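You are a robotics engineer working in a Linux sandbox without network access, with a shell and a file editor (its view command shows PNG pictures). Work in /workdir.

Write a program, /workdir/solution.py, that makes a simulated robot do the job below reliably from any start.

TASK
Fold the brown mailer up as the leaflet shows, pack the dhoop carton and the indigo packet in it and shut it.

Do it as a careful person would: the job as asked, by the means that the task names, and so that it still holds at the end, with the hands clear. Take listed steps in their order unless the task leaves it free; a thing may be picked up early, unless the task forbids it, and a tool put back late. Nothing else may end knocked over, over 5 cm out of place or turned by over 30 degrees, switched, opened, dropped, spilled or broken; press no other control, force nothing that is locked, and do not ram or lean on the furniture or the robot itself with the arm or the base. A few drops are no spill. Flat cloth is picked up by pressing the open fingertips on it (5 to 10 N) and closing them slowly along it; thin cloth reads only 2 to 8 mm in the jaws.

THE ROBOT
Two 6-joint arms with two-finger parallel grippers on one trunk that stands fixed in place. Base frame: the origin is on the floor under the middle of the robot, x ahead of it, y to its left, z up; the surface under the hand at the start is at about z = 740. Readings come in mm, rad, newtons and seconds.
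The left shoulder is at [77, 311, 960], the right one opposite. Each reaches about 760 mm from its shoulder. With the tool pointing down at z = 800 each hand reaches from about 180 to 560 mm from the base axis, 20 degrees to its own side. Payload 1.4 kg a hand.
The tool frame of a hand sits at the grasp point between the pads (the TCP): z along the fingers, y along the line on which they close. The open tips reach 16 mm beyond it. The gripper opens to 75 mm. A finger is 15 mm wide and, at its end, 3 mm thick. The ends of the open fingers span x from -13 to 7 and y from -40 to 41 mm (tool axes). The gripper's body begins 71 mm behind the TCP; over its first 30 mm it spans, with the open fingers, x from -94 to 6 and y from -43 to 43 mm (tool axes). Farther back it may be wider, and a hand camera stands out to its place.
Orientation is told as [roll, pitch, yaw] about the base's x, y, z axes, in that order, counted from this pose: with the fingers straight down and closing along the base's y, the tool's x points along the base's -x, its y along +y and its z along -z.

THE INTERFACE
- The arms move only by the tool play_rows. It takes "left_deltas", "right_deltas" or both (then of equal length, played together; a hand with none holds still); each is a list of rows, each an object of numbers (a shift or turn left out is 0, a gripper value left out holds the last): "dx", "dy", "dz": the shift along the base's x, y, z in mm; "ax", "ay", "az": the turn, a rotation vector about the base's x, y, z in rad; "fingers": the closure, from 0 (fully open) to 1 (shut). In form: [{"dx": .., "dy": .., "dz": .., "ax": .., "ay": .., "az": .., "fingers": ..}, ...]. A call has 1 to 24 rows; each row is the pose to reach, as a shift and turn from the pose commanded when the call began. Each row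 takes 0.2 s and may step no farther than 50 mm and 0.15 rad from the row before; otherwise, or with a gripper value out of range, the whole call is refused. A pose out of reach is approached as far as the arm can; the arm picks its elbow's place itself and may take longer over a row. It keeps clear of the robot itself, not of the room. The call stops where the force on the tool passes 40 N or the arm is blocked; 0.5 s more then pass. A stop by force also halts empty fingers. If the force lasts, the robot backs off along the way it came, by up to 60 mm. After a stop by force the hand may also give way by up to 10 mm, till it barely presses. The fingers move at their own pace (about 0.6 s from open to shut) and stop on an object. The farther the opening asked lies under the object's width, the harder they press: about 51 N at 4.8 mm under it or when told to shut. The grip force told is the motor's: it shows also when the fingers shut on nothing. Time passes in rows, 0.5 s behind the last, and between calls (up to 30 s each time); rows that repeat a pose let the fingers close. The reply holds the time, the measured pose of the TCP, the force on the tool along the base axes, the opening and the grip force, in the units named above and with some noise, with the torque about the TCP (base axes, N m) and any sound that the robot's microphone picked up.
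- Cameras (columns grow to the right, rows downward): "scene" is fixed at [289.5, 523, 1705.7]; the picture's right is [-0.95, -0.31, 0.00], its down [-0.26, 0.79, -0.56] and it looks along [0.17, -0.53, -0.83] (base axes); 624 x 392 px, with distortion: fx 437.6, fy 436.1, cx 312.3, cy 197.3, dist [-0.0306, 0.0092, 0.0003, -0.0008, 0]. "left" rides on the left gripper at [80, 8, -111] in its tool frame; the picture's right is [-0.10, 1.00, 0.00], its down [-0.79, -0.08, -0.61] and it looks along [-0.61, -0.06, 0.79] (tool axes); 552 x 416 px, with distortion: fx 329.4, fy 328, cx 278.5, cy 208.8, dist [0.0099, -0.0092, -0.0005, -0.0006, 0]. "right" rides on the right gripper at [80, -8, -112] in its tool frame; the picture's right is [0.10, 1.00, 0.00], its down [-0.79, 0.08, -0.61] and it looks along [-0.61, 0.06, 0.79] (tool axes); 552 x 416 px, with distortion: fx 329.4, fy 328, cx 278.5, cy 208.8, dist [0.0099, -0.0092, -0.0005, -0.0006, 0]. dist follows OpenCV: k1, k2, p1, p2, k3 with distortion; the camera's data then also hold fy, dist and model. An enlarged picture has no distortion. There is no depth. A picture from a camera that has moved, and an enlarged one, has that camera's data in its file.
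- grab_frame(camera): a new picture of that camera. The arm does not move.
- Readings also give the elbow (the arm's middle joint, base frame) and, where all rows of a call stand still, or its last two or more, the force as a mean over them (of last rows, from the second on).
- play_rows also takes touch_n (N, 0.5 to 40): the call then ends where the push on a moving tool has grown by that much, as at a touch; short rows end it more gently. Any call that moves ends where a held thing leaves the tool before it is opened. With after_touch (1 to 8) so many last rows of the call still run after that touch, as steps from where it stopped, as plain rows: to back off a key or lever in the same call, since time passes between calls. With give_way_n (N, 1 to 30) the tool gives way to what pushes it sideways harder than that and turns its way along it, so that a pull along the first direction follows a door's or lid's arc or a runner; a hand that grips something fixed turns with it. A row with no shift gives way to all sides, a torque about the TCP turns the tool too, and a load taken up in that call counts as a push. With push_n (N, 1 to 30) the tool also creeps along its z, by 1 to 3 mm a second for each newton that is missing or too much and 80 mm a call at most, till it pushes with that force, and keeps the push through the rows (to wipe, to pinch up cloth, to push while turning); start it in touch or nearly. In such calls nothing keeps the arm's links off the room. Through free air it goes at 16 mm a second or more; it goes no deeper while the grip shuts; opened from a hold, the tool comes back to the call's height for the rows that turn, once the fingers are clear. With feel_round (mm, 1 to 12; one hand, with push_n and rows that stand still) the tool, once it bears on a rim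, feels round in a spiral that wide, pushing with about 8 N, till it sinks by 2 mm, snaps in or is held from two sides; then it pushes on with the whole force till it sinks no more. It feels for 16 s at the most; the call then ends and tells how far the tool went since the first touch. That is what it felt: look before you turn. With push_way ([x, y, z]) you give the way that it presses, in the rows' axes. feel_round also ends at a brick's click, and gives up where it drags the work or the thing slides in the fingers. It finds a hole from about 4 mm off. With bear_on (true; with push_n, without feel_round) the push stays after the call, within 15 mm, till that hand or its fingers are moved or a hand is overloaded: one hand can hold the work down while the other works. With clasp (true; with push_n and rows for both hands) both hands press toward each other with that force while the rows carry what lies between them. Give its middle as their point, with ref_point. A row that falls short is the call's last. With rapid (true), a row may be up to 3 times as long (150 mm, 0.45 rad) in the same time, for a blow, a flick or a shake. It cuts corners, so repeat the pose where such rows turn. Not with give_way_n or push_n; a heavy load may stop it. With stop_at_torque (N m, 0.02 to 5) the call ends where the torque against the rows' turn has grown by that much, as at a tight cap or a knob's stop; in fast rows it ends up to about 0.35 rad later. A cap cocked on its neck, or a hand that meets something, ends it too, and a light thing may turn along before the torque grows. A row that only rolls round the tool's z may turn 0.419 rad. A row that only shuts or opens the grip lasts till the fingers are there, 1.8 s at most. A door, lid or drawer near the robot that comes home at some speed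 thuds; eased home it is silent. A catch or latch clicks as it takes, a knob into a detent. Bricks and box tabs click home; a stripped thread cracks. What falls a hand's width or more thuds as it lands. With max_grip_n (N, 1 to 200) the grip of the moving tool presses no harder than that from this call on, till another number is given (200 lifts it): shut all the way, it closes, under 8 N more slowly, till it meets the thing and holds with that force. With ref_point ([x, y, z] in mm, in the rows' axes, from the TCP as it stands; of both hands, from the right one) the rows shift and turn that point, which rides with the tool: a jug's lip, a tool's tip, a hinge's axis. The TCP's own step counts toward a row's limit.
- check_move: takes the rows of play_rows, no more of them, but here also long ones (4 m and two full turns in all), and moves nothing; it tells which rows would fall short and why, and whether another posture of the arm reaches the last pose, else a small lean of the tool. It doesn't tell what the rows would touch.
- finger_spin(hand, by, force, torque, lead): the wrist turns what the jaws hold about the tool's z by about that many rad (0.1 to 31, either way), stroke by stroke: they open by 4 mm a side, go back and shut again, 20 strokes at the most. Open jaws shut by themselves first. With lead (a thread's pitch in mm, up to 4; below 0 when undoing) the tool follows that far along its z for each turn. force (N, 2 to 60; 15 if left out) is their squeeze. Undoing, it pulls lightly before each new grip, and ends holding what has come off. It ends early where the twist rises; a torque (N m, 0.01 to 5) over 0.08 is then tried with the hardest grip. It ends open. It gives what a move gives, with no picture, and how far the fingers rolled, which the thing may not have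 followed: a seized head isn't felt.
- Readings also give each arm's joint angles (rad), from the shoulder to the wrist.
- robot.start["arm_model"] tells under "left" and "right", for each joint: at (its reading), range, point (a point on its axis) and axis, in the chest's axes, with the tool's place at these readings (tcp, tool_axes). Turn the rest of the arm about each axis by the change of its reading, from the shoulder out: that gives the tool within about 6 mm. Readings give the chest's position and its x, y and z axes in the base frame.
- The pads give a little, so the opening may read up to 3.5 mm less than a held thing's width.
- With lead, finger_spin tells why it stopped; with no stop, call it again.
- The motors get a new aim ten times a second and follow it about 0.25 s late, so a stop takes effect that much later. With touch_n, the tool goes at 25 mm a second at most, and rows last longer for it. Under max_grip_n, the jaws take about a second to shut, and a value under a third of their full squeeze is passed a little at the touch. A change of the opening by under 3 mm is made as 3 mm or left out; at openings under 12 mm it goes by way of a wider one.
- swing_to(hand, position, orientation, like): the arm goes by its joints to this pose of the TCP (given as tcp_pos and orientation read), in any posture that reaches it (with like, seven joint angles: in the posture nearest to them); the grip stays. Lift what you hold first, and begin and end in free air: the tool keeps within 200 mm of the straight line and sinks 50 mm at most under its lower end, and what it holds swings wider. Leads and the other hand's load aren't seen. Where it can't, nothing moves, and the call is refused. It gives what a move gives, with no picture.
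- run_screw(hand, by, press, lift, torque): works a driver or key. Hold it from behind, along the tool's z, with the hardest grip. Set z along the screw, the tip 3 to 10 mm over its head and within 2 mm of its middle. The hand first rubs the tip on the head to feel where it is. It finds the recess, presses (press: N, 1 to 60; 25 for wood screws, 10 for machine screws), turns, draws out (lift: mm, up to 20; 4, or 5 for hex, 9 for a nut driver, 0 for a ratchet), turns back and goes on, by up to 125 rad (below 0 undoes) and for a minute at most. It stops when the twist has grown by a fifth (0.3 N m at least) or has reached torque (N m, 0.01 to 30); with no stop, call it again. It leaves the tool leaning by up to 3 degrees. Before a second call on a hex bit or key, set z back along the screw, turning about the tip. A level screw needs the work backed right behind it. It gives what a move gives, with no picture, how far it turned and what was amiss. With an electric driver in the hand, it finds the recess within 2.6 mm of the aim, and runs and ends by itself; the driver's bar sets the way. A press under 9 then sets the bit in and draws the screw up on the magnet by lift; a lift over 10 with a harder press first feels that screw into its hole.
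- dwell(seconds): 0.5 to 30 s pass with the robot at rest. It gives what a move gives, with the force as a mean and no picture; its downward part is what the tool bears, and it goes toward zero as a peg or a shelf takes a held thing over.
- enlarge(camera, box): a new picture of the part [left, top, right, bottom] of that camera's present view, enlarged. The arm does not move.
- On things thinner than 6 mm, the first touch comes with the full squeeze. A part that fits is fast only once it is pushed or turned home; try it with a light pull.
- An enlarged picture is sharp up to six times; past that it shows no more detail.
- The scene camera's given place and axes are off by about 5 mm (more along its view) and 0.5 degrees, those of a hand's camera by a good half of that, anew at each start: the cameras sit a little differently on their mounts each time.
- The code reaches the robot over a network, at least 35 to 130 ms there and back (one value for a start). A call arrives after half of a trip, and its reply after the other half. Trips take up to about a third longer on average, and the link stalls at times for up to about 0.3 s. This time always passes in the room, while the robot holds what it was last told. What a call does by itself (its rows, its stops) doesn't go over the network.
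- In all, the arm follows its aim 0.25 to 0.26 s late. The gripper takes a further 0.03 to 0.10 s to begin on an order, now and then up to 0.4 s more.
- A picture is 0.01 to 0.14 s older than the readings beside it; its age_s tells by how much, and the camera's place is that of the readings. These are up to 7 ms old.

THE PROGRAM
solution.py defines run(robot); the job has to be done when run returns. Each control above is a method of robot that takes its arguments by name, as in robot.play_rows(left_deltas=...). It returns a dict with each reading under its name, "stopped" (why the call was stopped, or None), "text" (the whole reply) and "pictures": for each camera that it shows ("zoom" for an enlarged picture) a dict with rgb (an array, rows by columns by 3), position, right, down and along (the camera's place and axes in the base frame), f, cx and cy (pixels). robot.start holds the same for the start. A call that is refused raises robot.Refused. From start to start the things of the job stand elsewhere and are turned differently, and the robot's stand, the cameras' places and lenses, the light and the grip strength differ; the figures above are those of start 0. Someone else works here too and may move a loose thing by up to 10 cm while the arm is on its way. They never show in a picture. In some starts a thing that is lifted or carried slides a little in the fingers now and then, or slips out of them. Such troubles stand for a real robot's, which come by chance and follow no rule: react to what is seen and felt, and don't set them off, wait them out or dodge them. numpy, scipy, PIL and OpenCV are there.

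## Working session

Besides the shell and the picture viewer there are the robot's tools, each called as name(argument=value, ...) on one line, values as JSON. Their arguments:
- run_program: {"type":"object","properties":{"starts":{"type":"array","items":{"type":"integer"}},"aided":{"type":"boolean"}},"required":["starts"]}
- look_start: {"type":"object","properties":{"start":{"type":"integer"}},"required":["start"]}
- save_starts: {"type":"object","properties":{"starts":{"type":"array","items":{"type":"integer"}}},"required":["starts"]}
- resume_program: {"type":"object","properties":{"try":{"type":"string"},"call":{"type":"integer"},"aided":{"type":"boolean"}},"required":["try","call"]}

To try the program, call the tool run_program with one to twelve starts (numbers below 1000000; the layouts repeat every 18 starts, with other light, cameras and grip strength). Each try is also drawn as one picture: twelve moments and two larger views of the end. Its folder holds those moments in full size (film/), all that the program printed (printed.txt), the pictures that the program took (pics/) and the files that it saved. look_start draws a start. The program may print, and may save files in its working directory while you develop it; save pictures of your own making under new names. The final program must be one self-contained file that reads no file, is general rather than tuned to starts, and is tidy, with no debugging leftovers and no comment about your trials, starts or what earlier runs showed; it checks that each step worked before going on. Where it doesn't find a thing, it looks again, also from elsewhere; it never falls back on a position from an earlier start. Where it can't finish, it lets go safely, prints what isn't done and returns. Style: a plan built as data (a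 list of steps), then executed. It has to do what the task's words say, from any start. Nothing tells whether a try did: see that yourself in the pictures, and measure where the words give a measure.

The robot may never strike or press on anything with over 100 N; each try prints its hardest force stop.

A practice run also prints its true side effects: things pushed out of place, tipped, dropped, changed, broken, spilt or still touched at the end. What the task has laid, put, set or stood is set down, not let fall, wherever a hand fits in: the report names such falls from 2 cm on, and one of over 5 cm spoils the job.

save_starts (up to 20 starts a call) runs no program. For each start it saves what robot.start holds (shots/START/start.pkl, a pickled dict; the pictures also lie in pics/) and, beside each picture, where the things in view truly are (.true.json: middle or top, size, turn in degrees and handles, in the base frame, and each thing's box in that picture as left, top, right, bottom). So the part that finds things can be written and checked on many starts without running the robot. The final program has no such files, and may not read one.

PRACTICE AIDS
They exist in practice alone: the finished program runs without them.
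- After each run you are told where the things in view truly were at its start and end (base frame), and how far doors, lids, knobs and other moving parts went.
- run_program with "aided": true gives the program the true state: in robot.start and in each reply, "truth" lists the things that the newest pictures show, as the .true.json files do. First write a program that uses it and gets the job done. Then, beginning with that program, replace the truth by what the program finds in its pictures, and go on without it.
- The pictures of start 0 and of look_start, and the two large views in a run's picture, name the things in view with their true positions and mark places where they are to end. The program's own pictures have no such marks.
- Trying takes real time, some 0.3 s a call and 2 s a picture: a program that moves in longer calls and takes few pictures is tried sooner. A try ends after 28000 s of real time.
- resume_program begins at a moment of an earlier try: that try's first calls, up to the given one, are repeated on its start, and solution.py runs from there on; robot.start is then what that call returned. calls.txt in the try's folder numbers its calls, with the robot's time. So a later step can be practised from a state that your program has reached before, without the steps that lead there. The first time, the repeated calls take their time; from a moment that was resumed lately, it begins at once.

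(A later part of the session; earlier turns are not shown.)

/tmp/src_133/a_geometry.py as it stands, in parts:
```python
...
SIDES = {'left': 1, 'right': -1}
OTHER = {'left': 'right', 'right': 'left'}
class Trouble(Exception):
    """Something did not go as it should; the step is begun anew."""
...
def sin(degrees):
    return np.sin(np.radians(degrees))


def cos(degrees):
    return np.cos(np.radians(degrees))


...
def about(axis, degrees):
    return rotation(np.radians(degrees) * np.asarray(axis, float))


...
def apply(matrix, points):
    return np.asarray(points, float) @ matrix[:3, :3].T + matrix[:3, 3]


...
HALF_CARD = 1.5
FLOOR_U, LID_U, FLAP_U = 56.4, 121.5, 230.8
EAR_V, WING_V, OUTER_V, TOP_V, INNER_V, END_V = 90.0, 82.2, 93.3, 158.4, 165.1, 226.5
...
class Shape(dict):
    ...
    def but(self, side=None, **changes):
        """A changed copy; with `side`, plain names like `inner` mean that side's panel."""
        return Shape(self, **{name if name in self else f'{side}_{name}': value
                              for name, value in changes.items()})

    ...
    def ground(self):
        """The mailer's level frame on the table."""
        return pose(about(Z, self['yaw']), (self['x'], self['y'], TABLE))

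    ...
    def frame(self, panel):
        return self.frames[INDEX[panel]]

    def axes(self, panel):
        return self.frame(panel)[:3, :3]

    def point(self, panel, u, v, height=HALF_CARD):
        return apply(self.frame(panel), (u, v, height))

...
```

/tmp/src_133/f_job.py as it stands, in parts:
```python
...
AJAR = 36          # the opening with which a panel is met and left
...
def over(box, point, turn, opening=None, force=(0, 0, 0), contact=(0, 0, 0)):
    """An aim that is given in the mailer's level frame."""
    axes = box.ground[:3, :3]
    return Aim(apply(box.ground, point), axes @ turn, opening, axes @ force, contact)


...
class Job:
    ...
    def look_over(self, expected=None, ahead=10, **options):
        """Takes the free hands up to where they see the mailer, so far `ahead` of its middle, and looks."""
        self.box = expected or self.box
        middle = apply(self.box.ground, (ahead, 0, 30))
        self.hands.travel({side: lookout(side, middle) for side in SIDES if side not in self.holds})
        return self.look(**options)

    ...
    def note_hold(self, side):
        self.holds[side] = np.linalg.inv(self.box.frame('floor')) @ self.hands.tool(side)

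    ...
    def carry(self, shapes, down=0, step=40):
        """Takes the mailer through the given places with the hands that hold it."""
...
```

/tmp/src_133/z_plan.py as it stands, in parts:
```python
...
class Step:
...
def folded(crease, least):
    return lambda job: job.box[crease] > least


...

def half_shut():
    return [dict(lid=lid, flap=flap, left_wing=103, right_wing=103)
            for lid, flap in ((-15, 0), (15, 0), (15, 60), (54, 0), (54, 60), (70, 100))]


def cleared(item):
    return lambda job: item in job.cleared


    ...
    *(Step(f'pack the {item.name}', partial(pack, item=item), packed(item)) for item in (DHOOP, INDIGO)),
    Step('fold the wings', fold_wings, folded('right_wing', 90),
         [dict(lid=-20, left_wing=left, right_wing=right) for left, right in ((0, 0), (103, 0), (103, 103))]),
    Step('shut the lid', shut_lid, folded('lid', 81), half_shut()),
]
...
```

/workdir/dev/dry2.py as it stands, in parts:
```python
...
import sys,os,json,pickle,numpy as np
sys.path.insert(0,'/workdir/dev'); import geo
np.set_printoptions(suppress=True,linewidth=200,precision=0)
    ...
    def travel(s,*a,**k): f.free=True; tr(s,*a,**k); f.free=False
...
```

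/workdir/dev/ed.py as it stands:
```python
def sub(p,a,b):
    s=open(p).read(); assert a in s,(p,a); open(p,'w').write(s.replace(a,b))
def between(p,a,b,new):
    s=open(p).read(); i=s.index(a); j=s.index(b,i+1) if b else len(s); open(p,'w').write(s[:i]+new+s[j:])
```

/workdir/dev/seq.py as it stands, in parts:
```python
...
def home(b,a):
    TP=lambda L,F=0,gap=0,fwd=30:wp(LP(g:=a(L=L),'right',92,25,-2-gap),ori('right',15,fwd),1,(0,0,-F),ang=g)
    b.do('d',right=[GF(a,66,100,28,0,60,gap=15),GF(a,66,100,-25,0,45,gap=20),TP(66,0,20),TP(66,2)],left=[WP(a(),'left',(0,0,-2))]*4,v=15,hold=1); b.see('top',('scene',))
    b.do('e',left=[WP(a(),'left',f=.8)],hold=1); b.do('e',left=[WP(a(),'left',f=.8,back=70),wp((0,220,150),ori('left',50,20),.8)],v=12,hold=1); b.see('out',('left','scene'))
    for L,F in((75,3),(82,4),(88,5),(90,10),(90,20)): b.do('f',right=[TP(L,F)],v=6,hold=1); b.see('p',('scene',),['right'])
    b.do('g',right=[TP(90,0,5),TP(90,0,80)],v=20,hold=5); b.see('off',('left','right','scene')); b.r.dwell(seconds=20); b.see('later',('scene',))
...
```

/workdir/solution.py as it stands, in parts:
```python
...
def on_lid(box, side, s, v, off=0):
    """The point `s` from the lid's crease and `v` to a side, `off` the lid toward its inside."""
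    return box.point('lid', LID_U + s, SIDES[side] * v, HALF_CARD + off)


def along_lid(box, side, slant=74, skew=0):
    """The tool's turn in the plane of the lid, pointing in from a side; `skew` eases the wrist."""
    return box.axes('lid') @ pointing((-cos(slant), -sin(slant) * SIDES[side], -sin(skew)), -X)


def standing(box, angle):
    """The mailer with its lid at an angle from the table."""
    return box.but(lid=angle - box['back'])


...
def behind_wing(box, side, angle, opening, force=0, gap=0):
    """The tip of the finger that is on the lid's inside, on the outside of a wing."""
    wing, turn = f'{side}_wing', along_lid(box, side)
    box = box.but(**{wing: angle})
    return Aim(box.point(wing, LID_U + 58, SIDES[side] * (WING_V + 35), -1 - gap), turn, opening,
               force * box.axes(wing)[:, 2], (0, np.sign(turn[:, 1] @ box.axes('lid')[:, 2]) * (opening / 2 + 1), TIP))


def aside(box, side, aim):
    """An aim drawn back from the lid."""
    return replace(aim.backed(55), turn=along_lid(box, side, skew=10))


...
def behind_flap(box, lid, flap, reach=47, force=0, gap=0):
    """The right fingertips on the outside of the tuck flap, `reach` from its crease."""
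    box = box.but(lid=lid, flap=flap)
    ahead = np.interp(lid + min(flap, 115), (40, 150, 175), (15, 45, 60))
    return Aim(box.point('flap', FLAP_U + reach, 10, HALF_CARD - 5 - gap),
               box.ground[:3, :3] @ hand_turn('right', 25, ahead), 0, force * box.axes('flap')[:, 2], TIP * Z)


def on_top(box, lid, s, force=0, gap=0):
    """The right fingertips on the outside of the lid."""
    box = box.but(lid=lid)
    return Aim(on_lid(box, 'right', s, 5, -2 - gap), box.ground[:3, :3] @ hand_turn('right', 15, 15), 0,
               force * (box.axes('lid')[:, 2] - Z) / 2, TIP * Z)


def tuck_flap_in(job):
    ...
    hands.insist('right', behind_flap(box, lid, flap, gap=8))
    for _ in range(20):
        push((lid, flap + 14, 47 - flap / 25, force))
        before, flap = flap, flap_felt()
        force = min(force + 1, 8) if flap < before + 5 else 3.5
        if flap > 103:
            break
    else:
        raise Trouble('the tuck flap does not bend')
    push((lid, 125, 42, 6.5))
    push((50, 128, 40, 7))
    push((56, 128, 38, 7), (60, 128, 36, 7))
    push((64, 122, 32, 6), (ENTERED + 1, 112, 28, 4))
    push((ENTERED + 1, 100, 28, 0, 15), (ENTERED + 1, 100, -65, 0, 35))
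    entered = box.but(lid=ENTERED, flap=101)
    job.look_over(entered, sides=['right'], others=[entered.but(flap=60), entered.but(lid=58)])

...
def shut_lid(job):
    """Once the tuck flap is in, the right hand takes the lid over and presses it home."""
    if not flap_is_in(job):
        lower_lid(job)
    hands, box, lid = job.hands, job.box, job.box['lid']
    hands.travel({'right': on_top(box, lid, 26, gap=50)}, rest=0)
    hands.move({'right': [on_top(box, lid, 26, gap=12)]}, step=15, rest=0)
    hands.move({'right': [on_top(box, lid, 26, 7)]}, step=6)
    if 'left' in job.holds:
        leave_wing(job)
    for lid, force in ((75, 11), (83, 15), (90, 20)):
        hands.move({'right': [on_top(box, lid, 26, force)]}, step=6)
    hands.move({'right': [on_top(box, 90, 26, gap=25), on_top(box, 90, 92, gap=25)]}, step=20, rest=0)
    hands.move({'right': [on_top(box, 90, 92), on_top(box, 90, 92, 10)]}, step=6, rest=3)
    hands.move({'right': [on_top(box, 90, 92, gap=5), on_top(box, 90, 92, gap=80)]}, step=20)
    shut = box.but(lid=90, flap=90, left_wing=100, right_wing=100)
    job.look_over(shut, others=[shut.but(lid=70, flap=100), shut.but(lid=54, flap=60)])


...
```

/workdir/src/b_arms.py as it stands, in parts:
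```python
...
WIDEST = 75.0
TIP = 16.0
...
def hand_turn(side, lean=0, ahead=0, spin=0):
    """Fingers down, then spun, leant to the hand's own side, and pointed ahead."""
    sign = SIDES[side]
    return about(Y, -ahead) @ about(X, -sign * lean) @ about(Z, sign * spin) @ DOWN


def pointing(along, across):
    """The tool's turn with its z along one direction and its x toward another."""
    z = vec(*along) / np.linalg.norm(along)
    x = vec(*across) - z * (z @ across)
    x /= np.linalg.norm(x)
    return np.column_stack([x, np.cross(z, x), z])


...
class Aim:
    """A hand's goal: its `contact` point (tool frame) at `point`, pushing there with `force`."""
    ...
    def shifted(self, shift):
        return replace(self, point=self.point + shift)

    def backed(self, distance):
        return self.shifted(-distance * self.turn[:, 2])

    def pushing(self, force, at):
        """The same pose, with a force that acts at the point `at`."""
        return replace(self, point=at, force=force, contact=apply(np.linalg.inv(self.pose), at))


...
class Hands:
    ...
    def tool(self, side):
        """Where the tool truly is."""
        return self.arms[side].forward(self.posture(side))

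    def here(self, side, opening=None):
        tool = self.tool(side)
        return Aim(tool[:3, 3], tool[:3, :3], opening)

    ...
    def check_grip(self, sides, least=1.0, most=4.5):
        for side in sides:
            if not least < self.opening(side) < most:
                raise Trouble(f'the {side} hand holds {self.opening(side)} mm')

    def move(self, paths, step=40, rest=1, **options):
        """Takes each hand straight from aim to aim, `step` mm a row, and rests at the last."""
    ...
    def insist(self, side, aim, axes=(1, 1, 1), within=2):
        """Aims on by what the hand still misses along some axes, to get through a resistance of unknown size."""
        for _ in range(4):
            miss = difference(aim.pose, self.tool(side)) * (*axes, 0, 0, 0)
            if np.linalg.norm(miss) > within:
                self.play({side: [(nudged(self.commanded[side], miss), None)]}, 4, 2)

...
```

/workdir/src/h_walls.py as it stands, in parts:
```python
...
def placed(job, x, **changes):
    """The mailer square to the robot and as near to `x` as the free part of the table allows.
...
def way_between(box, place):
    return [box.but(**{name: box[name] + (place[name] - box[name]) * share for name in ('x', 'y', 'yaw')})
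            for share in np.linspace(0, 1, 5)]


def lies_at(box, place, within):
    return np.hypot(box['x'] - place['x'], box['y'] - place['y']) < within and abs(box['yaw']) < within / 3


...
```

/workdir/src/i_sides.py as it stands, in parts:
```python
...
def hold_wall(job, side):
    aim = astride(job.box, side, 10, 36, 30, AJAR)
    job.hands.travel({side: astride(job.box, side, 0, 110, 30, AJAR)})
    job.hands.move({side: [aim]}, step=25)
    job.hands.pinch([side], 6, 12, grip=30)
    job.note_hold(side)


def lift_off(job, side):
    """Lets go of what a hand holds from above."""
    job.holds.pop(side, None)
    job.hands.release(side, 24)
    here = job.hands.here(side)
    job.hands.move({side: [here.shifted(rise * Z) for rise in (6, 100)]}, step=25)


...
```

```bash
cd /workdir && cat > src/k_lid.py <<'EOF'
# ---------------------------------------------------------------------------------------------------
# Steps: the lid. Only a wing that is pinched flat gives a firm hold on it. As its crease would then
# set past square, such a pinch lasts for three or four seconds; in between the wing is held loosely.
# ---------------------------------------------------------------------------------------------------

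UPRIGHT, RAISED, ENTERED = 12, 40, 67      # the lid's angle as the wings and the tuck flap are bent, and as that is in
LOOSE = 27                                 # the opening for the loose hold
WING_SWEEP = ((0, 55, 1), (20, 55, 3.5), (45, 55, 3.5), (70, 55, 3), (95, 55, 3), (120, 52, 3))  # angle, opening, force
TUCKING = ((30, 95, 45, 2.5), (40, 118, 42, 5), (50, 128, 40, 7), (60, 128, 36, 7), (64, 122, 32, 6),
           (ENTERED + 1, 112, 28, 4))      # lid, tuck flap, the finger's distance from its crease, force


def on_lid(box, side, s, v, off=0):
    """The point `s` from the lid's crease and `v` to a side, `off` the lid toward its inside."""
    return box.point('lid', LID_U + s, SIDES[side] * v, HALF_CARD + off)


def along_lid(box, side, slant=74, skew=0):
    """The tool's turn in the plane of the lid, pointing in from a side; `skew` eases the wrist."""
    return box.axes('lid') @ pointing((-cos(slant), -sin(slant) * SIDES[side], -sin(skew)), -X)


def standing(box, angle):
    """The mailer with its lid at an angle from the table."""
    return box.but(lid=angle - box['back'])


def by_lid_edge(box, opening=0, down=0):
    """The left hand's grip across the crease of its flat wing."""
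    return Aim(on_lid(box, 'left', 68, 84), along_lid(box, 'left'), opening, -down * Z)


def by_folded_wing(box, side, opening=0, down=0):
    """One fingertip on a folded wing, and the other on the outside of the lid."""
    return Aim(on_lid(box, side, 58, 56, max(1.5, opening / 2 - HALF_CARD)), along_lid(box, side), opening,
               -down * Z, TIP * Z)


def behind_wing(box, side, angle, opening, force=0, gap=0):
    """The tip of the finger that is on the lid's inside, on the outside of a wing."""
    wing, turn = f'{side}_wing', along_lid(box, side)
    box = box.but(**{wing: angle})
    return Aim(box.point(wing, LID_U + 58, SIDES[side] * (WING_V + 35), -1 - gap), turn, opening,
               force * box.axes(wing)[:, 2], (0, np.sign(turn[:, 1] @ box.axes('lid')[:, 2]) * (opening / 2 + 1), TIP))


def behind_flap(box, lid, flap, reach=47, force=0, gap=0):
    """The right fingertips on the outside of the tuck flap, `reach` from its crease."""
    box = box.but(lid=lid, flap=flap)
    ahead = np.interp(lid + min(flap, 115), (40, 150, 175), (15, 45, 60))
    return Aim(box.point('flap', FLAP_U + reach, 10, HALF_CARD - 5 - gap),
               box.ground[:3, :3] @ hand_turn('right', 25, ahead), 0, force * box.axes('flap')[:, 2], TIP * Z)


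def on_top(box, lid, s, force=0, gap=0):
    """The right fingertips on the outside of the lid."""
    box = box.but(lid=lid)
    return Aim(on_lid(box, 'right', s, 5, -2 - gap), box.ground[:3, :3] @ hand_turn('right', 15, 15), 0,
               force * (box.axes('lid')[:, 2] - Z) / 2, TIP * Z)


def aside(box, side, aim):
    """An aim drawn back from the lid."""
    return replace(aim.backed(55), turn=along_lid(box, side, skew=10))


def against(holder, aim, share=1):
    """The aim of a holding hand that takes up the push of another."""
    return holder.pushing(holder.force - share * aim.force, aim.point)


def come_beside_lid(job, sides):
    box = standing(job.box, max(88, job.box['back'] + job.box['lid']))
    job.hands.travel({side: over(box, (10, 250 * SIDES[side], 240), hand_turn(side, 35, 10)) for side in sides}, rest=0)
    job.hands.travel({side: Aim(on_lid(box, side, 90, 205), along_lid(box, side, 62, 10), 60) for side in sides})


def come_behind_flap(job):
    box = job.box
    aim = partial(behind_flap, box, box['lid'], box['flap'])
    job.hands.travel({'right': aim(70, gap=35).shifted(-100 * Y)}, rest=0)
    job.hands.move({'right': [aim(gap=25), aim(gap=8)]}, rest=2)
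    job.hands.insist('right', aim(gap=8))


def bring_to_middle(job):
    hold_wall(job, 'left')
    job.carry(way_between(job.box, placed(job, 395, y=0))[1:], down=1, step=12)
    lift_off(job, 'left')
    job.look_over()


def in_the_middle(job):
    return lies_at(job.box, placed(job, 395, y=0), 21)


def raise_lid(job):
    """The left hand grips the lid, stands it up, and takes the mailer by it to where both hands reach it well."""
    job.look_over()
    if job.box['lid'] < 0 and not in_the_middle(job):
        bring_to_middle(job)
    come_beside_lid(job, ['left'])
    hands, box = job.hands, job.box
    angle = box['back'] + box['lid']
    meeting = by_lid_edge(standing(box, angle + 3), 60)
    hands.move({'left': [aside(standing(box, max(angle, 82)), 'left', meeting.backed(17)),
                         replace(meeting, turn=along_lid(standing(box, max(angle, 72)), 'left', skew=4))]})
    angles = np.linspace(max(angle, 64), box['back'] + RAISED, 6)
    hands.move({'left': [by_lid_edge(standing(box, angles[0]))]}, rest=3)
    hands.check_grip(['left'])
    way = [standing(box, each) for each in angles[1:]]
    way += way_between(way[-1], placed(job, 450, y=0, lid=RAISED))[2:]
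    ready = over(way[-1], (-20, -230, 220), hand_turn('right', 35, 10), contact=TIP * Z)
    hands.move({'left': [by_lid_edge(each, down=1.5) for each in way], 'right': [ready] * len(way)}, step=25)
    job.box = way[-1]
    job.note_hold('left')
    job.look_over(sides=['right'], flap=20, lid=5)


def fold_flap(job):
    """The right hand bends the tuck flap past square, while the left holds the lid."""
    raise_lid(job)
    come_behind_flap(job)
    hands, box = job.hands, job.box
    holder = replace(hands.here('left', 0), force=-2 * Z)
    hold = np.linalg.inv(box.frame('lid')) @ holder.pose
    lid, flap, force = box['lid'], box['flap'], 3.5
    for _ in range(20):
        aim = behind_flap(box, lid, flap + 14, 47 - flap / 25, force)
        hands.move({'right': [aim], 'left': [against(holder, aim)]}, step=12)
        s, _, off = apply(hold @ np.linalg.inv(hands.tool('left')) @ hands.tool('right'), TIP * Z)
        before, flap = flap, np.degrees(np.arctan2(off - HALF_CARD, s - FLAP_U)) + 6
        force = min(force + 1, 8) if flap < before + 5 else 3.5
        if flap > 103:
            break
    else:
        raise Trouble('the tuck flap does not bend')
    easing = [behind_flap(box, lid, *each) for each in ((85, 47), (55, 47), (55, 55, 0, 30))]
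    hands.move({'right': easing, 'left': [holder] * 3}, step=20)
    job.look_over(box.but(flap=58), sides=['right'], flap=15, lid=5)


def sweep_wings(job, sides, firm=None, then=None):
    """Sweeps wings over into the loose hold. For a single one the other hand takes a `firm` hold, and `then` another."""
    hands, box = job.hands, job.box
    first = max(0, min(box[f'{side}_wing'] for side in sides) - 5)
    behind = {side: behind_wing(box, side, first, 55, gap=15) for side in sides}
    hands.move({side: [aside(box, side, aim), aim] for side, aim in behind.items()})
    sweeps = {side: [behind_wing(box, side, *each) for each in WING_SWEEP if each[0] >= first]
              + [by_folded_wing(box, side, LOOSE)] for side in sides}
    if firm:
        sweeps[OTHER[sides[0]]] = [against(firm, aim, 0.6) for aim in sweeps[sides[0]][:-1]] + [then]
    hands.move(sweeps, step=9)
    job.box = box.but(**{f'{side}_wing': 140 for side in sides})


def fold_wings(job):
    """Folds the wings in. The left hand stays on its wing."""
    hands = job.hands
    if job.box['left_wing'] > 45:
        job.look_over()
        come_beside_lid(job, SIDES)
        sweep_wings(job, list(SIDES))
    else:
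        if 'left' not in job.holds:
            raise_lid(job)
        box = job.box = job.box.but(lid=UPRIGHT)
        hands.move({'left': [by_lid_edge(box.but(lid=lid), down=1) for lid in (UPRIGHT + 14, UPRIGHT)]}, step=20)
        come_beside_lid(job, ['right'])
        sweep_wings(job, ['right'], by_lid_edge(box, down=0.5), by_lid_edge(box))
        del job.holds['left']
        hands.move({'left': [by_lid_edge(box, AJAR)]}, rest=2)
        hands.move({'left': [aside(box, 'left', by_lid_edge(box, AJAR).backed(35))]})
        sweep_wings(job, ['left'], by_folded_wing(box, 'right'), by_folded_wing(box, 'right', LOOSE))
    job.note_hold('left')
    leaving = by_folded_wing(job.box, 'right', 55)
    hands.move({'right': [by_folded_wing(job.box, 'right', 40), leaving, leaving.backed(40)]}, step=9)
    hands.move({'right': [aside(job.box, 'right', leaving.backed(20))]}, rest=0)
    job.look_over(job.box.but(right_wing=93), sides=['right'], flap=15, right_wing=15, left_wing=15)


def wings_folded(job):
    return min(job.box['left_wing'], job.box['right_wing']) > 78


def off_wing(box, opening, force=(0, 0, 0)):
    """The left hand on its wing, tilted so that its lower finger clears the side wall."""
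    aim = by_folded_wing(box, 'left', opening)
    return replace(aim, turn=about(box.ground[:3, 0], 12) @ aim.turn, force=force)


def tuck_flap_in(job):
    """The left hand brings the lid down by its wing, while the right presses the tuck flap against the wings."""
    if 'left' not in job.holds:
        fold_wings(job)
    come_behind_flap(job)
    hands, box = job.hands, job.box
    path = [(box['lid'] + 6, box['flap'], 47, 1)] + [each for each in TUCKING if each[0] > box['lid'] + 10]
    pushes = [behind_flap(box, *each) for each in path]
    holds = [against(by_folded_wing(box.but(lid=each[0]), 'left', down=2), aim) for each, aim in zip(path, pushes)]
    entered = box.but(lid=ENTERED, flap=101, left_wing=155)
    hands.move({'right': pushes + [behind_flap(box, ENTERED + 1, 100, 28, gap=15)],
                'left': holds + [off_wing(entered.but(lid=ENTERED + 1), 16, -2 * Z)]}, step=12)
    hands.move({'right': [behind_flap(box, ENTERED + 1, 100, -65, gap=35)]}, step=12)
    job.look_over(entered, sides=['right'], others=[entered.but(flap=60), entered.but(lid=58)])


def flap_is_in(job):
    return job.box['flap'] > 85 and job.box['lid'] > ENTERED - 5


def leave_wing(job):
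    hands, box = job.hands, job.box
    del job.holds['left']
    hands.move({'left': [hands.here('left')]}, step=10)
    clear = over(box, (0, 220, 150), hand_turn('left', 50, 20), contact=TIP * Z)
    hands.move({'left': [hands.here('left', 22).backed(70), clear]}, step=12)


def shut_lid(job):
    """Once the tuck flap is in, the right hand takes the lid over and presses it home."""
    if not flap_is_in(job):
        tuck_flap_in(job)
    if not flap_is_in(job):
        raise Trouble('the tuck flap did not go in')
    hands, box, lid = job.hands, job.box, job.box['lid']
    hands.travel({'right': on_top(box, lid, 26, gap=50)}, rest=0)
    hands.move({'right': [on_top(box, lid, 26, gap=12)]}, step=15, rest=0)
    hands.move({'right': [on_top(box, lid, 26, 7)]}, step=6)
    if 'left' in job.holds:
        leave_wing(job)
    for lid, force in ((75, 11), (83, 15), (90, 20)):
        hands.move({'right': [on_top(box, lid, 26, force)]}, step=6)
    hands.move({'right': [on_top(box, 90, 26, gap=25), on_top(box, 90, 92, gap=25)]}, step=20, rest=0)
    hands.move({'right': [on_top(box, 90, 92), on_top(box, 90, 92, 10)]}, step=6, rest=3)
    hands.move({'right': [on_top(box, 90, 92, gap=5), on_top(box, 90, 92, gap=80)]}, step=20)
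    shut = box.but(lid=90, flap=90, left_wing=94, right_wing=94)
    job.look_over(shut, others=[shut.but(lid=70, flap=100), shut.but(lid=54, flap=60), shut.but(lid=35, flap=60)])


EOF
python3 - <<'EOF'
import sys; sys.path.insert(0,'/workdir/dev')
from ed import *
p='/workdir/src/z_plan.py'
between(p,"    Step('fold the wings'","    Step('shut the lid'","""    Step('fold the tuck flap', fold_flap, folded('flap', 40), half_shut(0, 0)),
    Step('fold the wings', fold_wings, wings_folded, half_shut(0, 0) + half_shut(0, 80) + half_shut(80, 93)),
""")
between(p,"def half_shut","def cleared","""def half_shut(left, right, stages=((-15, 0), (18, 0), (18, 60))):
    return [dict(lid=lid, flap=flap, left_wing=left, right_wing=right) for lid, flap in stages]


""")
sub(p,"folded('lid', 81), half_shut()),","folded('lid', 81), half_shut(94, 94, ((18, 60), (35, 60), (54, 60), (70, 100)))),")
EOF
./b && OMP_NUM_THREADS=1 python3 dev/dry2.py 7 11 10 14 3 -v | grep -E "^---|tuck flap|wings|shut the" | cut -c1-400; ./b "runs/132_start151:fold the wings" "at=fold the tuck" spy=2 moves=1
```

```text
--- 7: 371 calls 
--- 11: 378 calls 
--- 10: 378 calls 
--- 14: 368 calls 
--- 3: 358 calls 
resume runs/132_start151 341 fold the wings
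```

resume_program(try="runs/132_start151", call=341, aided=true)

```text
start 151: the program ran to its end; ended at 844 s after 182 calls; force stops 0; side effects: none; picture: runs/136_start151/film.png
truly, at the start (base frame, mm): brown mailer middle [373.0, -28.0, 741.0], turned -92.0 degrees; dhoop carton middle [501.0, 294.0, 749.0], turned 176.0 degrees; brown mailer inside top [377.0, -28.0, 743.0], turned -92.0 degrees; indigo packet middle [449.0, -332.0, 751.0], turned 78.0 degrees; brown mailer left front ear middle [289.0, 90.0, 741.0], turned to -0.0 degrees (shut 90.0, open 0.0); brown mailer left outer wall middle [377.0, 98.0, 741.0], turned to -0.0 degrees (shut 90.0, open 0.0); brown mailer left wall top middle [378.0, 134.0, 741.0], turned to 0.0 degrees (shut 90.0, open 0.0); brown mailer left inner wall middle [379.0, 169.0, 741.0], turned to 0.0 degrees (shut 90.0, open 0.0); brown mailer front wall middle [284.0, -25.0, 741.0], turned to 0.0 degrees (shut 90.0, open 0.0); brown mailer right front ear middle [281.0, -140.0, 741.0], turned to -0.0 degrees (shut 90.0, open 0.0); brown mailer left back ear middle [464.0, 84.0, 741.0], turned to 0.0 degrees (shut 90.0, open 0.0); brown mailer right outer wall middle [369.0, -154.0, 741.0], turned to -0.0 degrees (shut 90.0, open 0.0); brown mailer right wall top middle [368.0, -190.0, 741.0], turned to 0.0 degrees (shut 90.0, open 0.0); brown mailer right inner wall middle [366.0, -225.0, 741.0], turned to 0.0 degrees (shut 90.0, open 0.0); brown mailer back wall middle [462.0, -31.0, 741.0], turned to -0.0 degrees (shut 90.0, open 0.0); brown mailer right back ear middle [457.0, -146.0, 741.0], turned to 0.0 degrees (shut 90.0, open 0.0)
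truly, at the end (base frame, mm): brown mailer middle [410.0, -28.0, 741.0], turned -145.0 degrees; dhoop carton middle [414.0, -10.0, 752.0], turned 32.0 degrees; brown mailer inside top [412.0, -31.0, 743.0], turned -145.0 degrees; indigo packet middle [408.0, -14.0, 772.0], turned 30.0 degrees; brown mailer left lid wing middle [506.0, -9.0, 863.0], turned to 70.9 degrees (shut 90.0, open 0.0); brown mailer tuck flap middle [436.0, -66.0, 937.0], turned to 46.4 degrees (shut 90.0, open 0.0); brown mailer left wall top middle [484.0, 23.0, 807.0], turned to 88.5 degrees (shut 90.0, open 0.0); brown mailer right lid wing middle [366.0, -105.0, 863.0], turned to 95.3 degrees (shut 90.0, open 0.0); brown mailer left front ear middle [466.0, 49.0, 773.0], turned to 89.5 degrees (shut 90.0, open 0.0); brown mailer lid middle [445.0, -79.0, 861.0], turned to -4.1 degrees (shut 90.0, open 0.0); brown mailer left outer wall middle [486.0, 25.0, 774.0], turned to 89.6 degrees (shut 90.0, open 0.0); brown mailer left inner wall middle [481.0, 21.0, 775.0], turned to 90.9 degrees (shut 90.0, open 0.0); brown mailer right wall top middle [335.0, -80.0, 807.0], turned to 88.8 degrees (shut 90.0, open 0.0); brown mailer left back ear middle [502.0, -3.0, 773.0], turned to 89.5 degrees (shut 90.0, open 0.0); brown mailer right outer wall middle [333.0, -81.0, 774.0], turned to 89.6 degrees (shut 90.0, open 0.0); brown mailer front wall middle [377.0, 18.0, 774.0], turned to 89.5 degrees (shut 90.0, open 0.0)
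truly, parts that move: brown mailer left front ear turns from 90 (shut) to 0 (open) degrees: -0 at the start, -0 to 89.5 on the way, 89.5 at the end; brown mailer left outer wall turns from 90 (shut) to 0 (open) degrees: -0 at the start, -0 to 89.6 on the way, 89.6 at the end; brown mailer left wall top turns from 90 (shut) to 0 (open) degrees: 0 at the start, 0 to 88.6 on the way, 88.5 at the end; brown mailer left inner wall turns from 90 (shut) to 0 (open) degrees: 0 at the start, 0 to 90.9 on the way, 90.9 at the end; brown mailer front wall turns from 90 (shut) to 0 (open) degrees: 0 at the start, 0 to 89.5 on the way, 89.5 at the end; brown mailer right front ear turns from 90 (shut) to 0 (open) degrees: -0 at the start, -0 to 89.5 on the way, 89.5 at the end; brown mailer left back ear turns from 90 (shut) to 0 (open) degrees: 0 at the start, 0 to 89.5 on the way, 89.5 at the end; brown mailer right outer wall turns from 90 (shut) to 0 (open) degrees: -0 at the start, -0 to 89.6 on the way, 89.6 at the end
```

```bash
cd /workdir && cat > rl3 <<'EOF'
#!/bin/bash
# compact lid log: rl3 [from call] [to call] [run]
d=${3:-$(ls -d /workdir/runs/*|tail -1)}; sed -E 's/ (l|r)(t|i|o|fe|be)=[^ ]*//g; s/ F=[^ ]*//; s/ B=(89|90|91)( |$)/ /; s/ p-?0 r-?0//; s/ e \[[^]]*\]//g; s/ mv ([0-9]+) [a-z_\/]* / mv \1 /; s/, /,/g' $d/log.txt | awk -v a=${1:-0} -v b=${2:-9999} '/^ *spy/{if(p&&ok)print p; p=$0; sub(/^ *spy/,"",p); next} /^ *mv/{ok=($2>=a&&$2<=b); if(ok)print p, "|" substr($0,7); p=""; next} {if(ok||a==0){if(p)print p; print} p=""; if($1=="look"&&$2>b)exit}' | sed 's/  */ /g' | cut -c1-190
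EOF
chmod +x rl3; ./rl3 0 432
```

```text
== fold the tuck flap call 341 t=664 real 0
 389,-16,-0 y4.2 L=-39 | 343 l [-26,92,192] F [2,-1,-1] w75.0 g0 r [-40,-87,198] F [0,0,1] w74.4 g0
 look 345 fold_flap/raise_lid q0.89 n710 err[2.5 -0.5 0.1] 389,-16,-0 y4.2 L=-39
 389,-16,-0 y4.1 L=-39 | 347 l [12,241,226] F [-3,-1,-2] w75.0 g0
 389,-16,-0 y4.2 L=-39 | 349 l [63,192,151] F [0,0,0] w60.1 g0
 389,-16,-0 y4.2 L=-39 | 351 l [99,69,118] F [-1,1,0] w60.1 g0
 387,-16,0 y3.3 L=-26 | 353 l [85,68,126] F [-1,0,1] w2.2 g51
 443,-4,-0 y-1.2 L=38 | 355 l [75,77,119] F [-2,0,3] w2.2 g51 r [22,-216,221] F [-2,0,-1] w74.4 g0
 443,-3,-0 y-1.2 L=37 | 357 r [-32,-89,196] F [-3,0,-1] w74.4 g0
 look 358 fold_flap/raise_lid q0.87 n228 err[2.2 1.5 -0.3] 443,-3,-0 y-1.2 L=37
 443,-3,-0 y-1.2 L=37 | 360 r [-23,-89,232] F [6,2,3] w0.0 g37
 444,-3,-0 y-1.2 L=37 | 362 r [-34,11,196] F [3,1,0] w0.0 g37
 444,-3,-0 y-1.6 L=38 T=13 | 364 r [-46,11,186] F [5,0,3] w0.0 g37 l [14,69,119] F [-3,0,-1] w2.2 g52
 443,-3,-0 y-1.6 L=38 T=15 | 366 r [-44,13,181] F [3,0,4] w0.0 g37 l [13,69,119] F [-1,0,-3] w2.2 g51
 443,-3,0 y-1.6 L=38 T=17 | 368 r [-45,13,179] F [4,-1,5] w0.0 g38 l [13,69,119] F [-3,0,-4] w2.2 g51
 442,-3,-0 y-1.7 L=37 T=31 | 370 r [-51,9,172] F [3,0,4] w0.0 g37 l [13,69,120] F [-3,-1,-4] w2.2 g51
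 442,-3,-0 y-1.6 L=38 T=45 | 372 r [-57,11,162] F [2,1,4] w0.0 g37 l [12,68,119] F [-1,0,-2] w2.2 g51
 442,-3,-0 y-1.6 L=38 T=58 | 374 r [-57,10,151] F [-2,-3,4] w0.0 g37 l [11,67,120] F [1,1,-1] w2.2 g51
 442,-3,-0 y-1.6 L=38 T=73 | 376 r [-54,10,140] F [0,0,3] w0.0 g37 l [10,66,119] F [2,0,0] w2.2 g51
 442,-3,-0 y-1.6 L=37 T=87 | 378 r [-48,9,131] F [-2,-1,3] w0.0 g37 l [11,66,120] F [2,0,0] w2.2 g51
 442,-3,-0 y-1.7 L=38 T=104 | 380 r [-40,9,122] F [-3,-1,3] w0.0 g37 l [10,66,119] F [1,0,1] w2.2 g51
 443,-3,-0 y-1.6 L=37 T=53 | 382 r [-70,9,180] F [0,0,0] w0.0 g37 l [11,68,119] F [-1,-1,2] w2.2 g50
 443,-3,-0 y-1.6 L=37 T=53 | 384 r [-29,-92,198] F [-1,0,-1] w74.7 g0
 look 385 fold_flap q0.77 n183 err[2.2 1.0 0.0] 443,-3,-0 y-1.6 L=37 T=53
== fold the wings call 385 t=701 real 93
 443,-3,0 y-1.6 L=14 T=53 | 387 l [38,68,131] F [-2,0,0] w2.2 g51
 443,-3,0 y-1.6 L=14 T=53 | 389 r [13,-240,225] F [8,-1,2] w74.7 g0
 443,-2,0 y-1.6 L=14 T=53 | 391 r [36,-192,146] F [1,-1,0] w59.8 g0
 443,-2,0 y-1.6 L=14 T=53 | 393 r [83,-116,137] F [5,-3,0] w54.9 g0
 444,0,-0 y-1.2 L=14 T=53 rw=129 | 395 r [30,-62,118] F [2,-2,0] w27.0 g0 l [38,69,132] F [5,1,-2] w2.2 g51
 445,4,0 y-2.3 L=13 T=53 rw=124 | 397 l [39,70,131] F [0,1,0] w36.3 g0
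 445,6,-0 y-2.8 L=13 T=53 rw=124 | 399 l [33,155,149] F [2,0,-1] w36.3 g0
 445,6,0 y-2.9 L=12 T=53 rw=123 | 401 l [84,117,138] F [-2,-1,0] w55.2 g0
 441,-1,-0 y-2.9 L=12 T=52 lw=132 rw=136 | 403 l [30,61,120] F [-1,2,0] w27.3 g1 r [27,-58,116] F [4,-1,-2] w27.0 g0
 438,-33,0 y-3.3 p-2 r0 L=10 T=52 lw=76 rw=107 | 405 r [8,-94,120] F [1,1,-2] w55.2 g3
 >> 406 fold_wings/play_once stopped in row 2 (right hand): the held thing left the tool; the commanded pose is now the measured one
 444,-67,-0 y-11.0 p-6 r0 L=4 T=52 lw=71 rw=111 | 408 r [4,-127,130] F [2,1,-2] w54.9 g1
 410,-21,-0 y-52.7 L=-12 T=37 lw=71 rw=95 | 410 r [-28,-91,197] F [-3,-1,-1] w74.7 g0
 look 412 fold_wings FAILED err[5.8 39.7 51.1] 410,-21,0 y-52.7 B=90(+3) L=-12(+24) T=37(+16) lw=71(+69) rw=95
!! fold the wings: the mailer is not to be made out
 410,-21,-0 y-52.7 L=-12 T=38 lw=71 rw=95 | 414 r [-28,-91,197] F [1,0,0] w74.7 g0
 410,-21,-0 y-52.7 L=-12 T=38 lw=71 rw=95 | 416 r [-28,-91,197] F [-1,-1,1] w74.7 g0
 410,-21,-0 y-52.7 L=-12 T=38 lw=71 rw=95 | 418 l [28,58,121] F [0,1,0] w27.0 g0
 410,-21,-0 y-52.7 L=-12 T=38 lw=71 rw=95 | 420 l [28,58,120] F [1,0,0] w35.0 g0
 410,-21,-0 y-52.7 L=-12 T=38 lw=71 rw=95 | 422 l [22,124,233] F [0,-1,-1] w35.0 g0
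 410,-21,0 y-52.7 L=-12 T=39 lw=71 rw=95 | 424 l [-34,87,197] F [-1,1,-1] w75.0 g0 r [-28,-90,197] F [3,0,2] w75.0 g0
 look 427 take_stock q0.72 n490 err[0.1 2.2 -0.3] 410,-21,0 y-52.7 B=90(-3) L=-12(+5) T=39 lw=71 rw=95(-3)
 410,-28,-0 y-55.2 L=-10 T=47 lw=71 rw=95 | 429 l [-87,20,193] F [2,0,0] w75.0 g0 r [54,-85,194] F [0,1,0] w74.7 g0
 look 431 fold_wings q0.80 n611 err[2.0 2.2 -0.3] 410,-28,-0 y-55.2 L=-10(+3) T=47 lw=71 rw=95(-5)
 >> 434 come_beside_lid/play_once left hand out of reach,approached as far as the arm can: row 2 (row 2: the arm can't take that pose from this posture; short by 3.0 mm and 0.052 rad)
 >> 435 come_beside_lid/play_once left hand out of reach,approached as far as the arm can: row 2 (row 2: the arm can't take that pose from this posture; short by 5.0 mm and 0.105 rad)
 >> 436 come_beside_lid/play_once left hand out of reach,approached as far as the arm can: row 2 (row 2: the arm can't take that pose from this posture; short by 5.0 mm and 0.105 rad)
 >> 437 come_beside_lid/play_once left hand out of reach,approached as far as the arm can: row 1 (row 1: the arm can't take that pose from this posture; short by 2.0 mm and 0.052 rad)
 >> 438 come_beside_lid/play_once left hand out of reach,approached as far as the arm can: row 2 (row 2: joint 4 at its end (1 is at the shoulder); short by 4.0 mm and 0.087 rad)
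 >> 439 come_beside_lid/play_once left hand out of reach,approached as far as the arm can: row 8 (row 8: joint 4 at its end (1 is at the shoulder); short by 3.0 mm and 0.122 rad)
 >> 440 come_beside_lid/play_once left hand out of reach,approached as far as the arm can: row 22 (row 22: joint 5,6 at its end (1 is at the shoulder); short by 3.0 mm and 0.07 rad)
 >> 444 sweep_wings/play_once right hand out of reach,approached as far as the arm can: row 1 (row 1: the arm would meet the robot's body; short by 10.0 mm and 0.052 rad)
 >> 445 sweep_wings/play_once right hand out of reach,approached as far as the arm can: row 1 (row 1: the arm would meet the robot's body; short by 26.0 mm and 0.122 rad)
!! fold the wings: the right hand could not get to its aim
 >> 456 let_go/play_once right hand out of reach,approached as far as the arm can: row 3 (row 3: the arm would meet the robot's body; short by 8.0 mm and 0.0 rad)
 >> 457 let_go/play_once right hand out of reach,approached as far as the arm can: row 1 (row 1: the arm would meet the robot's body; short by 26.0 mm and 0.0 rad)
 >> 458 take_stock/play_once right hand out of reach,approached as far as the arm can: row 2 (row 2: the arm would meet the robot's body; short by 9.0 mm and 0.052 rad)
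 >> 459 take_stock/play_once right hand out of reach,approached as far as the arm can: row 1 (row 1: the arm would meet the robot's body; short by 15.0 mm and 0.105 rad)
 >> 460 take_stock/play_once right hand out of reach,approached as far as the arm can: row 1 (row 1: the arm would meet the robot's body; short by 11.0 mm and 0.087 rad)
 >> 461 take_stock/play_once right hand out of reach,approached as far as the arm can: row 1 (row 1: the arm would meet the robot's body; short by 11.0 mm and 0.087 rad)
 >> 462 take_stock/play_once right hand out of reach,approached as far as the arm can: row 1 (row 1: the arm would meet the robot's body; short by 11.0 mm and 0.087 rad)
 >> 463 take_stock/play_once right hand out of reach,approached as far as the arm can: row 1 (row 1: the arm would meet the robot's body; short by 11.0 mm and 0.087 rad)
 >> 464 take_stock/play_once right hand out of reach,approached as far as the arm can: row 1 (row 1: the arm would meet the robot's body; short by 11.0 mm and 0.087 rad)
 >> 465 take_stock/play_once right hand out of reach,approached as far as the arm can: row 1 (row 1: the arm would meet the robot's body; short by 11.0 mm and 0.087 rad)
 >> 466 take_stock/play_once right hand out of reach,approached as far as the arm can: row 1 (row 1: the arm would meet the robot's body; short by 11.0 mm and 0.087 rad)
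 >> 467 take_stock/play_once right hand out of reach,approached as far as the arm can: row 1 (row 1: the arm would meet the robot's body; short by 11.0 mm and 0.087 rad)
 >> 468 take_stock/play_once right hand out of reach,approached as far as the arm can: row 1 (row 1: the arm would meet the robot's body; short by 10.0 mm and 0.087 rad)
 >> 469 take_stock/play_once right hand out of reach,approached as far as the arm can: row 1 (row 1: the arm would meet the robot's body; short by 12.0 mm and 0.087 rad)
 >> 470 take_stock/play_once right hand out of reach,approached as far as the arm can: row 1 (row 1: the arm would meet the robot's body; short by 11.0 mm and 0.087 rad)
 >> 471 take_stock/play_once right hand out of reach,approached as far as the arm can: row 1 (row 1: the arm would meet the robot's body; short by 11.0 mm and 0.087 rad)
 >> 472 take_stock/play_once right hand out of reach,approached as far as the arm can: row 1 (row 1: the arm would meet the robot's body; short by 10.0 mm and 0.087 rad)
 >> 473 take_stock/play_once right hand out of reach,approached as far as the arm can: row 1 (row 1: the arm would meet the robot's body; short by 12.0 mm and 0.087 rad)
 >> 474 take_stock/play_once right hand out of reach,approached as far as the arm can: row 1 (row 1: the arm would meet the robot's body; short by 11.0 mm and 0.087 rad)
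 >> 475 take_stock/play_once right hand out of reach,approached as far as the arm can: row 1 (row 1: the arm would meet the robot's body; short by 12.0 mm and 0.087 rad)
 >> 476 take_stock/play_once right hand out of reach,approached as far as the arm can: row 1 (row 1: the arm would meet the robot's body; short by 11.0 mm and 0.087 rad)
 >> 477 take_stock/play_once right hand out of reach,approached as far as the arm can: row 1 (row 1: the arm would meet the robot's body; short by 11.0 mm and 0.087 rad)
 >> 478 take_stock/play_once right hand out of reach,approached as far as the arm can: row 1 (row 1: the arm would meet the robot's body; short by 11.0 mm and 0.087 rad)
 >> 479 take_stock/play_once right hand out of reach,approached as far as the arm can: row 1 (row 1: the arm would meet the robot's body; short by 11.0 mm and 0.087 rad)
 >> 480 take_stock/play_once right hand out of reach,approached as far as the arm can: row 1 (row 1: the arm would meet the robot's body; short by 11.0 mm and 0.087 rad)
 >> 481 take_stock/play_once right hand out of reach,approached as far as the arm can: row 1 (row 1: the arm would meet the robot's body; short by 11.0 mm and 0.087 rad)
 >> 482 take_stock/play_once right hand out of reach,approached as far as the arm can: row 1 (row 1: the arm would meet the robot's body; short by 11.0 mm and 0.087 rad)
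!! fold the wings: the hands do not get on
 >> 491 take_stock/play_once right hand out of reach,approached as far as the arm can: row 1 (row 1: the arm would meet the robot's body; short by 8.0 mm and 0.052 rad)
 >> 492 take_stock/play_once right hand out of reach,approached as far as the arm can: row 1 (row 1: the arm would meet the robot's body; short by 18.0 mm and 0.105 rad)
 >> 493 take_stock/play_once right hand out of reach,approached as far as the arm can: row 1 (row 1: the arm would meet the robot's body; short by 13.0 mm and 0.087 rad)
 >> 494 take_stock/play_once right hand out of reach,approached as far as the arm can: row 1 (row 1: the arm would meet the robot's body; short by 13.0 mm and 0.087 rad)
 >> 495 take_stock/play_once right hand out of reach,approached as far as the arm can: row 1 (row 1: the arm would meet the robot's body; short by 13.0 mm and 0.087 rad)
 >> 496 take_stock/play_once right hand out of reach,approached as far as the arm can: row 1 (row 1: the arm would meet the robot's body; short by 13.0 mm and 0.087 rad)
 >> 497 take_stock/play_once right hand out of reach,approached as far as the arm can: row 1 (row 1: the arm would meet the robot's body; short by 13.0 mm and 0.087 rad)
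 >> 498 take_stock/play_once right hand out of reach,approached as far as the arm can: row 1 (row 1: the arm would meet the robot's body; short by 12.0 mm and 0.087 rad)
 >> 499 take_stock/play_once right hand out of reach,approached as far as the arm can: row 1 (row 1: the arm would meet the robot's body; short by 13.0 mm and 0.087 rad)
 >> 500 take_stock/play_once right hand out of reach,approached as far as the arm can: row 1 (row 1: the arm would meet the robot's body; short by 13.0 mm and 0.087 rad)
 >> 501 take_stock/play_once right hand out of reach,approached as far as the arm can: row 1 (row 1: the arm would meet the robot's body; short by 12.0 mm and 0.087 rad)
 >> 502 take_stock/play_once right hand out of reach,approached as far as the arm can: row 1 (row 1: the arm would meet the robot's body; short by 12.0 mm and 0.087 rad)
 >> 503 take_stock/play_once right hand out of reach,approached as far as the arm can: row 1 (row 1: the arm would meet the robot's body; short by 13.0 mm and 0.087 rad)
 >> 504 take_stock/play_once right hand out of reach,approached as far as the arm can: row 1 (row 1: the arm would meet the robot's body; short by 12.0 mm and 0.087 rad)
 >> 505 take_stock/play_once right hand out of reach,approached as far as the arm can: row 1 (row 1: the arm would meet the robot's body; short by 13.0 mm and 0.087 rad)
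 >> 506 take_stock/play_once right hand out of reach,approached as far as the arm can: row 1 (row 1: the arm would meet the robot's body; short by 13.0 mm and 0.087 rad)
 >> 507 take_stock/play_once right hand out of reach,approached as far as the arm can: row 1 (row 1: the arm would meet the robot's body; short by 13.0 mm and 0.087 rad)
 >> 508 take_stock/play_once right hand out of reach,approached as far as the arm can: row 1 (row 1: the arm would meet the robot's body; short by 12.0 mm and 0.087 rad)
 >> 509 take_stock/play_once right hand out of reach,approached as far as the arm can: row 1 (row 1: the arm would meet the robot's body; short by 13.0 mm and 0.087 rad)
 >> 510 take_stock/play_once right hand out of reach,approached as far as the arm can: row 1 (row 1: the arm would meet the robot's body; short by 13.0 mm and 0.087 rad)
 >> 511 take_stock/play_once right hand out of reach,approached as far as the arm can: row 1 (row 1: the arm would meet the robot's body; short by 12.0 mm and 0.087 rad)
 >> 512 take_stock/play_once right hand out of reach,approached as far as the arm can: row 1 (row 1: the arm would meet the robot's body; short by 13.0 mm and 0.087 rad)
 >> 513 take_stock/play_once right hand out of reach,approached as far as the arm can: row 1 (row 1: the arm would meet the robot's body; short by 13.0 mm and 0.087 rad)
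 >> 514 take_stock/play_once right hand out of reach,approached as far as the arm can: row 1 (row 1: the arm would meet the robot's body; short by 12.0 mm and 0.087 rad)
 >> 515 take_stock/play_once right hand out of reach,approached as far as the arm can: row 1 (row 1: the arm would meet the robot's body; short by 12.0 mm and 0.087 rad)
!! fold the wings: the hands do not get on
!! Not done: fold the wings; shut the lid
end real 360
```

```bash
cd /workdir && sed -i 's/| sed .s\/  \*\/ \/g. | cut -c1-190/| sed "s\/  *\/ \/g" | awk "\/>>\/{if(n++>3)next} {print}" | cut -c1-170 | head -${4:-45}/' rl3 && tail -c 200 rl3 && python3 - <<'EOF'
import sys; sys.path.insert(0,'/workdir/dev')
from ed import *
p='/workdir/src/k_lid.py'
sub(p,"LOOSE = 27  ","LOOSE = 22  ")
sub(p,"""    leaving = by_folded_wing(job.box, 'right', 55)
    hands.move({'right': [by_folded_wing(job.box, 'right', 40), leaving, leaving.backed(40)]}, step=9)
    hands.move({'right': [aside(job.box, 'right', leaving.backed(20))]}, rest=0)
""","""    leaving = [by_folded_wing(job.box, 'right', opening) for opening in (35, 48, 61, WIDEST)]
    hands.move({'right': leaving}, step=9)
    hands.move({'right': [leaving[-1].backed(45), aside(job.box, 'right', leaving[-1].backed(20))]}, step=20, rest=0)
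""")
EOF
./b "runs/136:fold the wings" spy=2 moves=1 +dev/stop_on_trouble.py; cat dev/stop_on_trouble.py
```

```text
; if(ok)print p, "|" substr($0,7); p=""; next} {if(ok||a==0){if(p)print p; print} p=""; if($1=="look"&&$2>b)exit}' | sed "s/  */ /g" | awk "/>>/{if(n++>3)next} {print}" | cut -c1-170 | head -${4:-45}
resume runs/136_start151 385 fold the wings
def take_stock(job,step): raise _Stop
```

resume_program(try="runs/136_start151", call=385, aided=true)

```text
start 151: the program ran to its end; ended at 749 s after 39 calls; force stops 0; side effects: order box lid is still touched; order box left dust is still touched; picture: runs/137_start151/film.png
truly, at the start (base frame, mm): brown mailer middle [373.0, -28.0, 741.0], turned -92.0 degrees; dhoop carton middle [501.0, 294.0, 749.0], turned 176.0 degrees; brown mailer inside top [377.0, -28.0, 743.0], turned -92.0 degrees; indigo packet middle [449.0, -332.0, 751.0], turned 78.0 degrees; brown mailer left front ear middle [289.0, 90.0, 741.0], turned to -0.0 degrees (shut 90.0, open 0.0); brown mailer left outer wall middle [377.0, 98.0, 741.0], turned to -0.0 degrees (shut 90.0, open 0.0); brown mailer left wall top middle [378.0, 134.0, 741.0], turned to 0.0 degrees (shut 90.0, open 0.0); brown mailer left inner wall middle [379.0, 169.0, 741.0], turned to 0.0 degrees (shut 90.0, open 0.0); brown mailer front wall middle [284.0, -25.0, 741.0], turned to 0.0 degrees (shut 90.0, open 0.0); brown mailer right front ear middle [281.0, -140.0, 741.0], turned to -0.0 degrees (shut 90.0, open 0.0); brown mailer left back ear middle [464.0, 84.0, 741.0], turned to 0.0 degrees (shut 90.0, open 0.0); brown mailer right outer wall middle [369.0, -154.0, 741.0], turned to -0.0 degrees (shut 90.0, open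 0.0); brown mailer right wall top middle [368.0, -190.0, 741.0], turned to 0.0 degrees (shut 90.0, open 0.0); brown mailer right inner wall middle [366.0, -225.0, 741.0], turned to 0.0 degrees (shut 90.0, open 0.0); brown mailer back wall middle [462.0, -31.0, 741.0], turned to -0.0 degrees (shut 90.0, open 0.0); brown mailer right back ear middle [457.0, -146.0, 741.0], turned to 0.0 degrees (shut 90.0, open 0.0)
truly, at the end (base frame, mm): brown mailer middle [441.0, -14.0, 741.0], turned -91.0 degrees; dhoop carton middle [430.0, -6.0, 752.0], turned 87.0 degrees; brown mailer inside top [445.0, -14.0, 743.0], turned -91.0 degrees; indigo packet middle [431.0, -16.0, 772.0], turned 87.0 degrees; brown mailer left lid wing middle [440.0, 51.0, 816.0], turned to 134.5 degrees (shut 90.0, open 0.0); brown mailer left wall top middle [441.0, 76.0, 807.0], turned to 88.5 degrees (shut 90.0, open 0.0); brown mailer left inner wall middle [441.0, 72.0, 775.0], turned to 90.8 degrees (shut 90.0, open 0.0); brown mailer left outer wall middle [441.0, 79.0, 774.0], turned to 89.6 degrees (shut 90.0, open 0.0); brown mailer lid middle [447.0, -14.0, 831.0], turned to 62.1 degrees (shut 90.0, open 0.0); brown mailer tuck flap middle [392.0, -14.0, 827.0], turned to 105.5 degrees (shut 90.0, open 0.0); brown mailer front wall middle [384.0, -14.0, 774.0], turned to 89.5 degrees (shut 90.0, open 0.0); brown mailer back wall middle [496.0, -15.0, 774.0], turned to 91.1 degrees (shut 90.0, open 0.0); brown mailer right lid wing middle [435.0, -94.0, 810.0], turned to 95.4 degrees (shut 90.0, open 0.0); brown mailer right wall top middle [440.0, -104.0, 807.0], turned to 88.9 degrees (shut 90.0, open 0.0); brown mailer right front ear middle [408.0, -104.0, 773.0], turned to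 89.5 degrees (shut 90.0, open 0.0); brown mailer right inner wall middle [440.0, -101.0, 775.0], turned to 90.5 degrees (shut 90.0, open 0.0)
truly, parts that move: brown mailer left front ear turns from 90 (shut) to 0 (open) degrees: -0 at the start, -0 to 89.5 on the way, 89.5 at the end; brown mailer left outer wall turns from 90 (shut) to 0 (open) degrees: -0 at the start, -0 to 89.6 on the way, 89.6 at the end; brown mailer left wall top turns from 90 (shut) to 0 (open) degrees: 0 at the start, 0 to 88.6 on the way, 88.5 at the end; brown mailer left inner wall turns from 90 (shut) to 0 (open) degrees: 0 at the start, 0 to 90.8 on the way, 90.8 at the end; brown mailer front wall turns from 90 (shut) to 0 (open) degrees: 0 at the start, 0 to 89.5 on the way, 89.5 at the end; brown mailer right front ear turns from 90 (shut) to 0 (open) degrees: -0 at the start, -0 to 89.5 on the way, 89.5 at the end; brown mailer left back ear turns from 90 (shut) to 0 (open) degrees: 0 at the start, 0 to 89.5 on the way, 89.5 at the end; brown mailer right outer wall turns from 90 (shut) to 0 (open) degrees: -0 at the start, -0 to 89.6 on the way, 89.6 at the end
```

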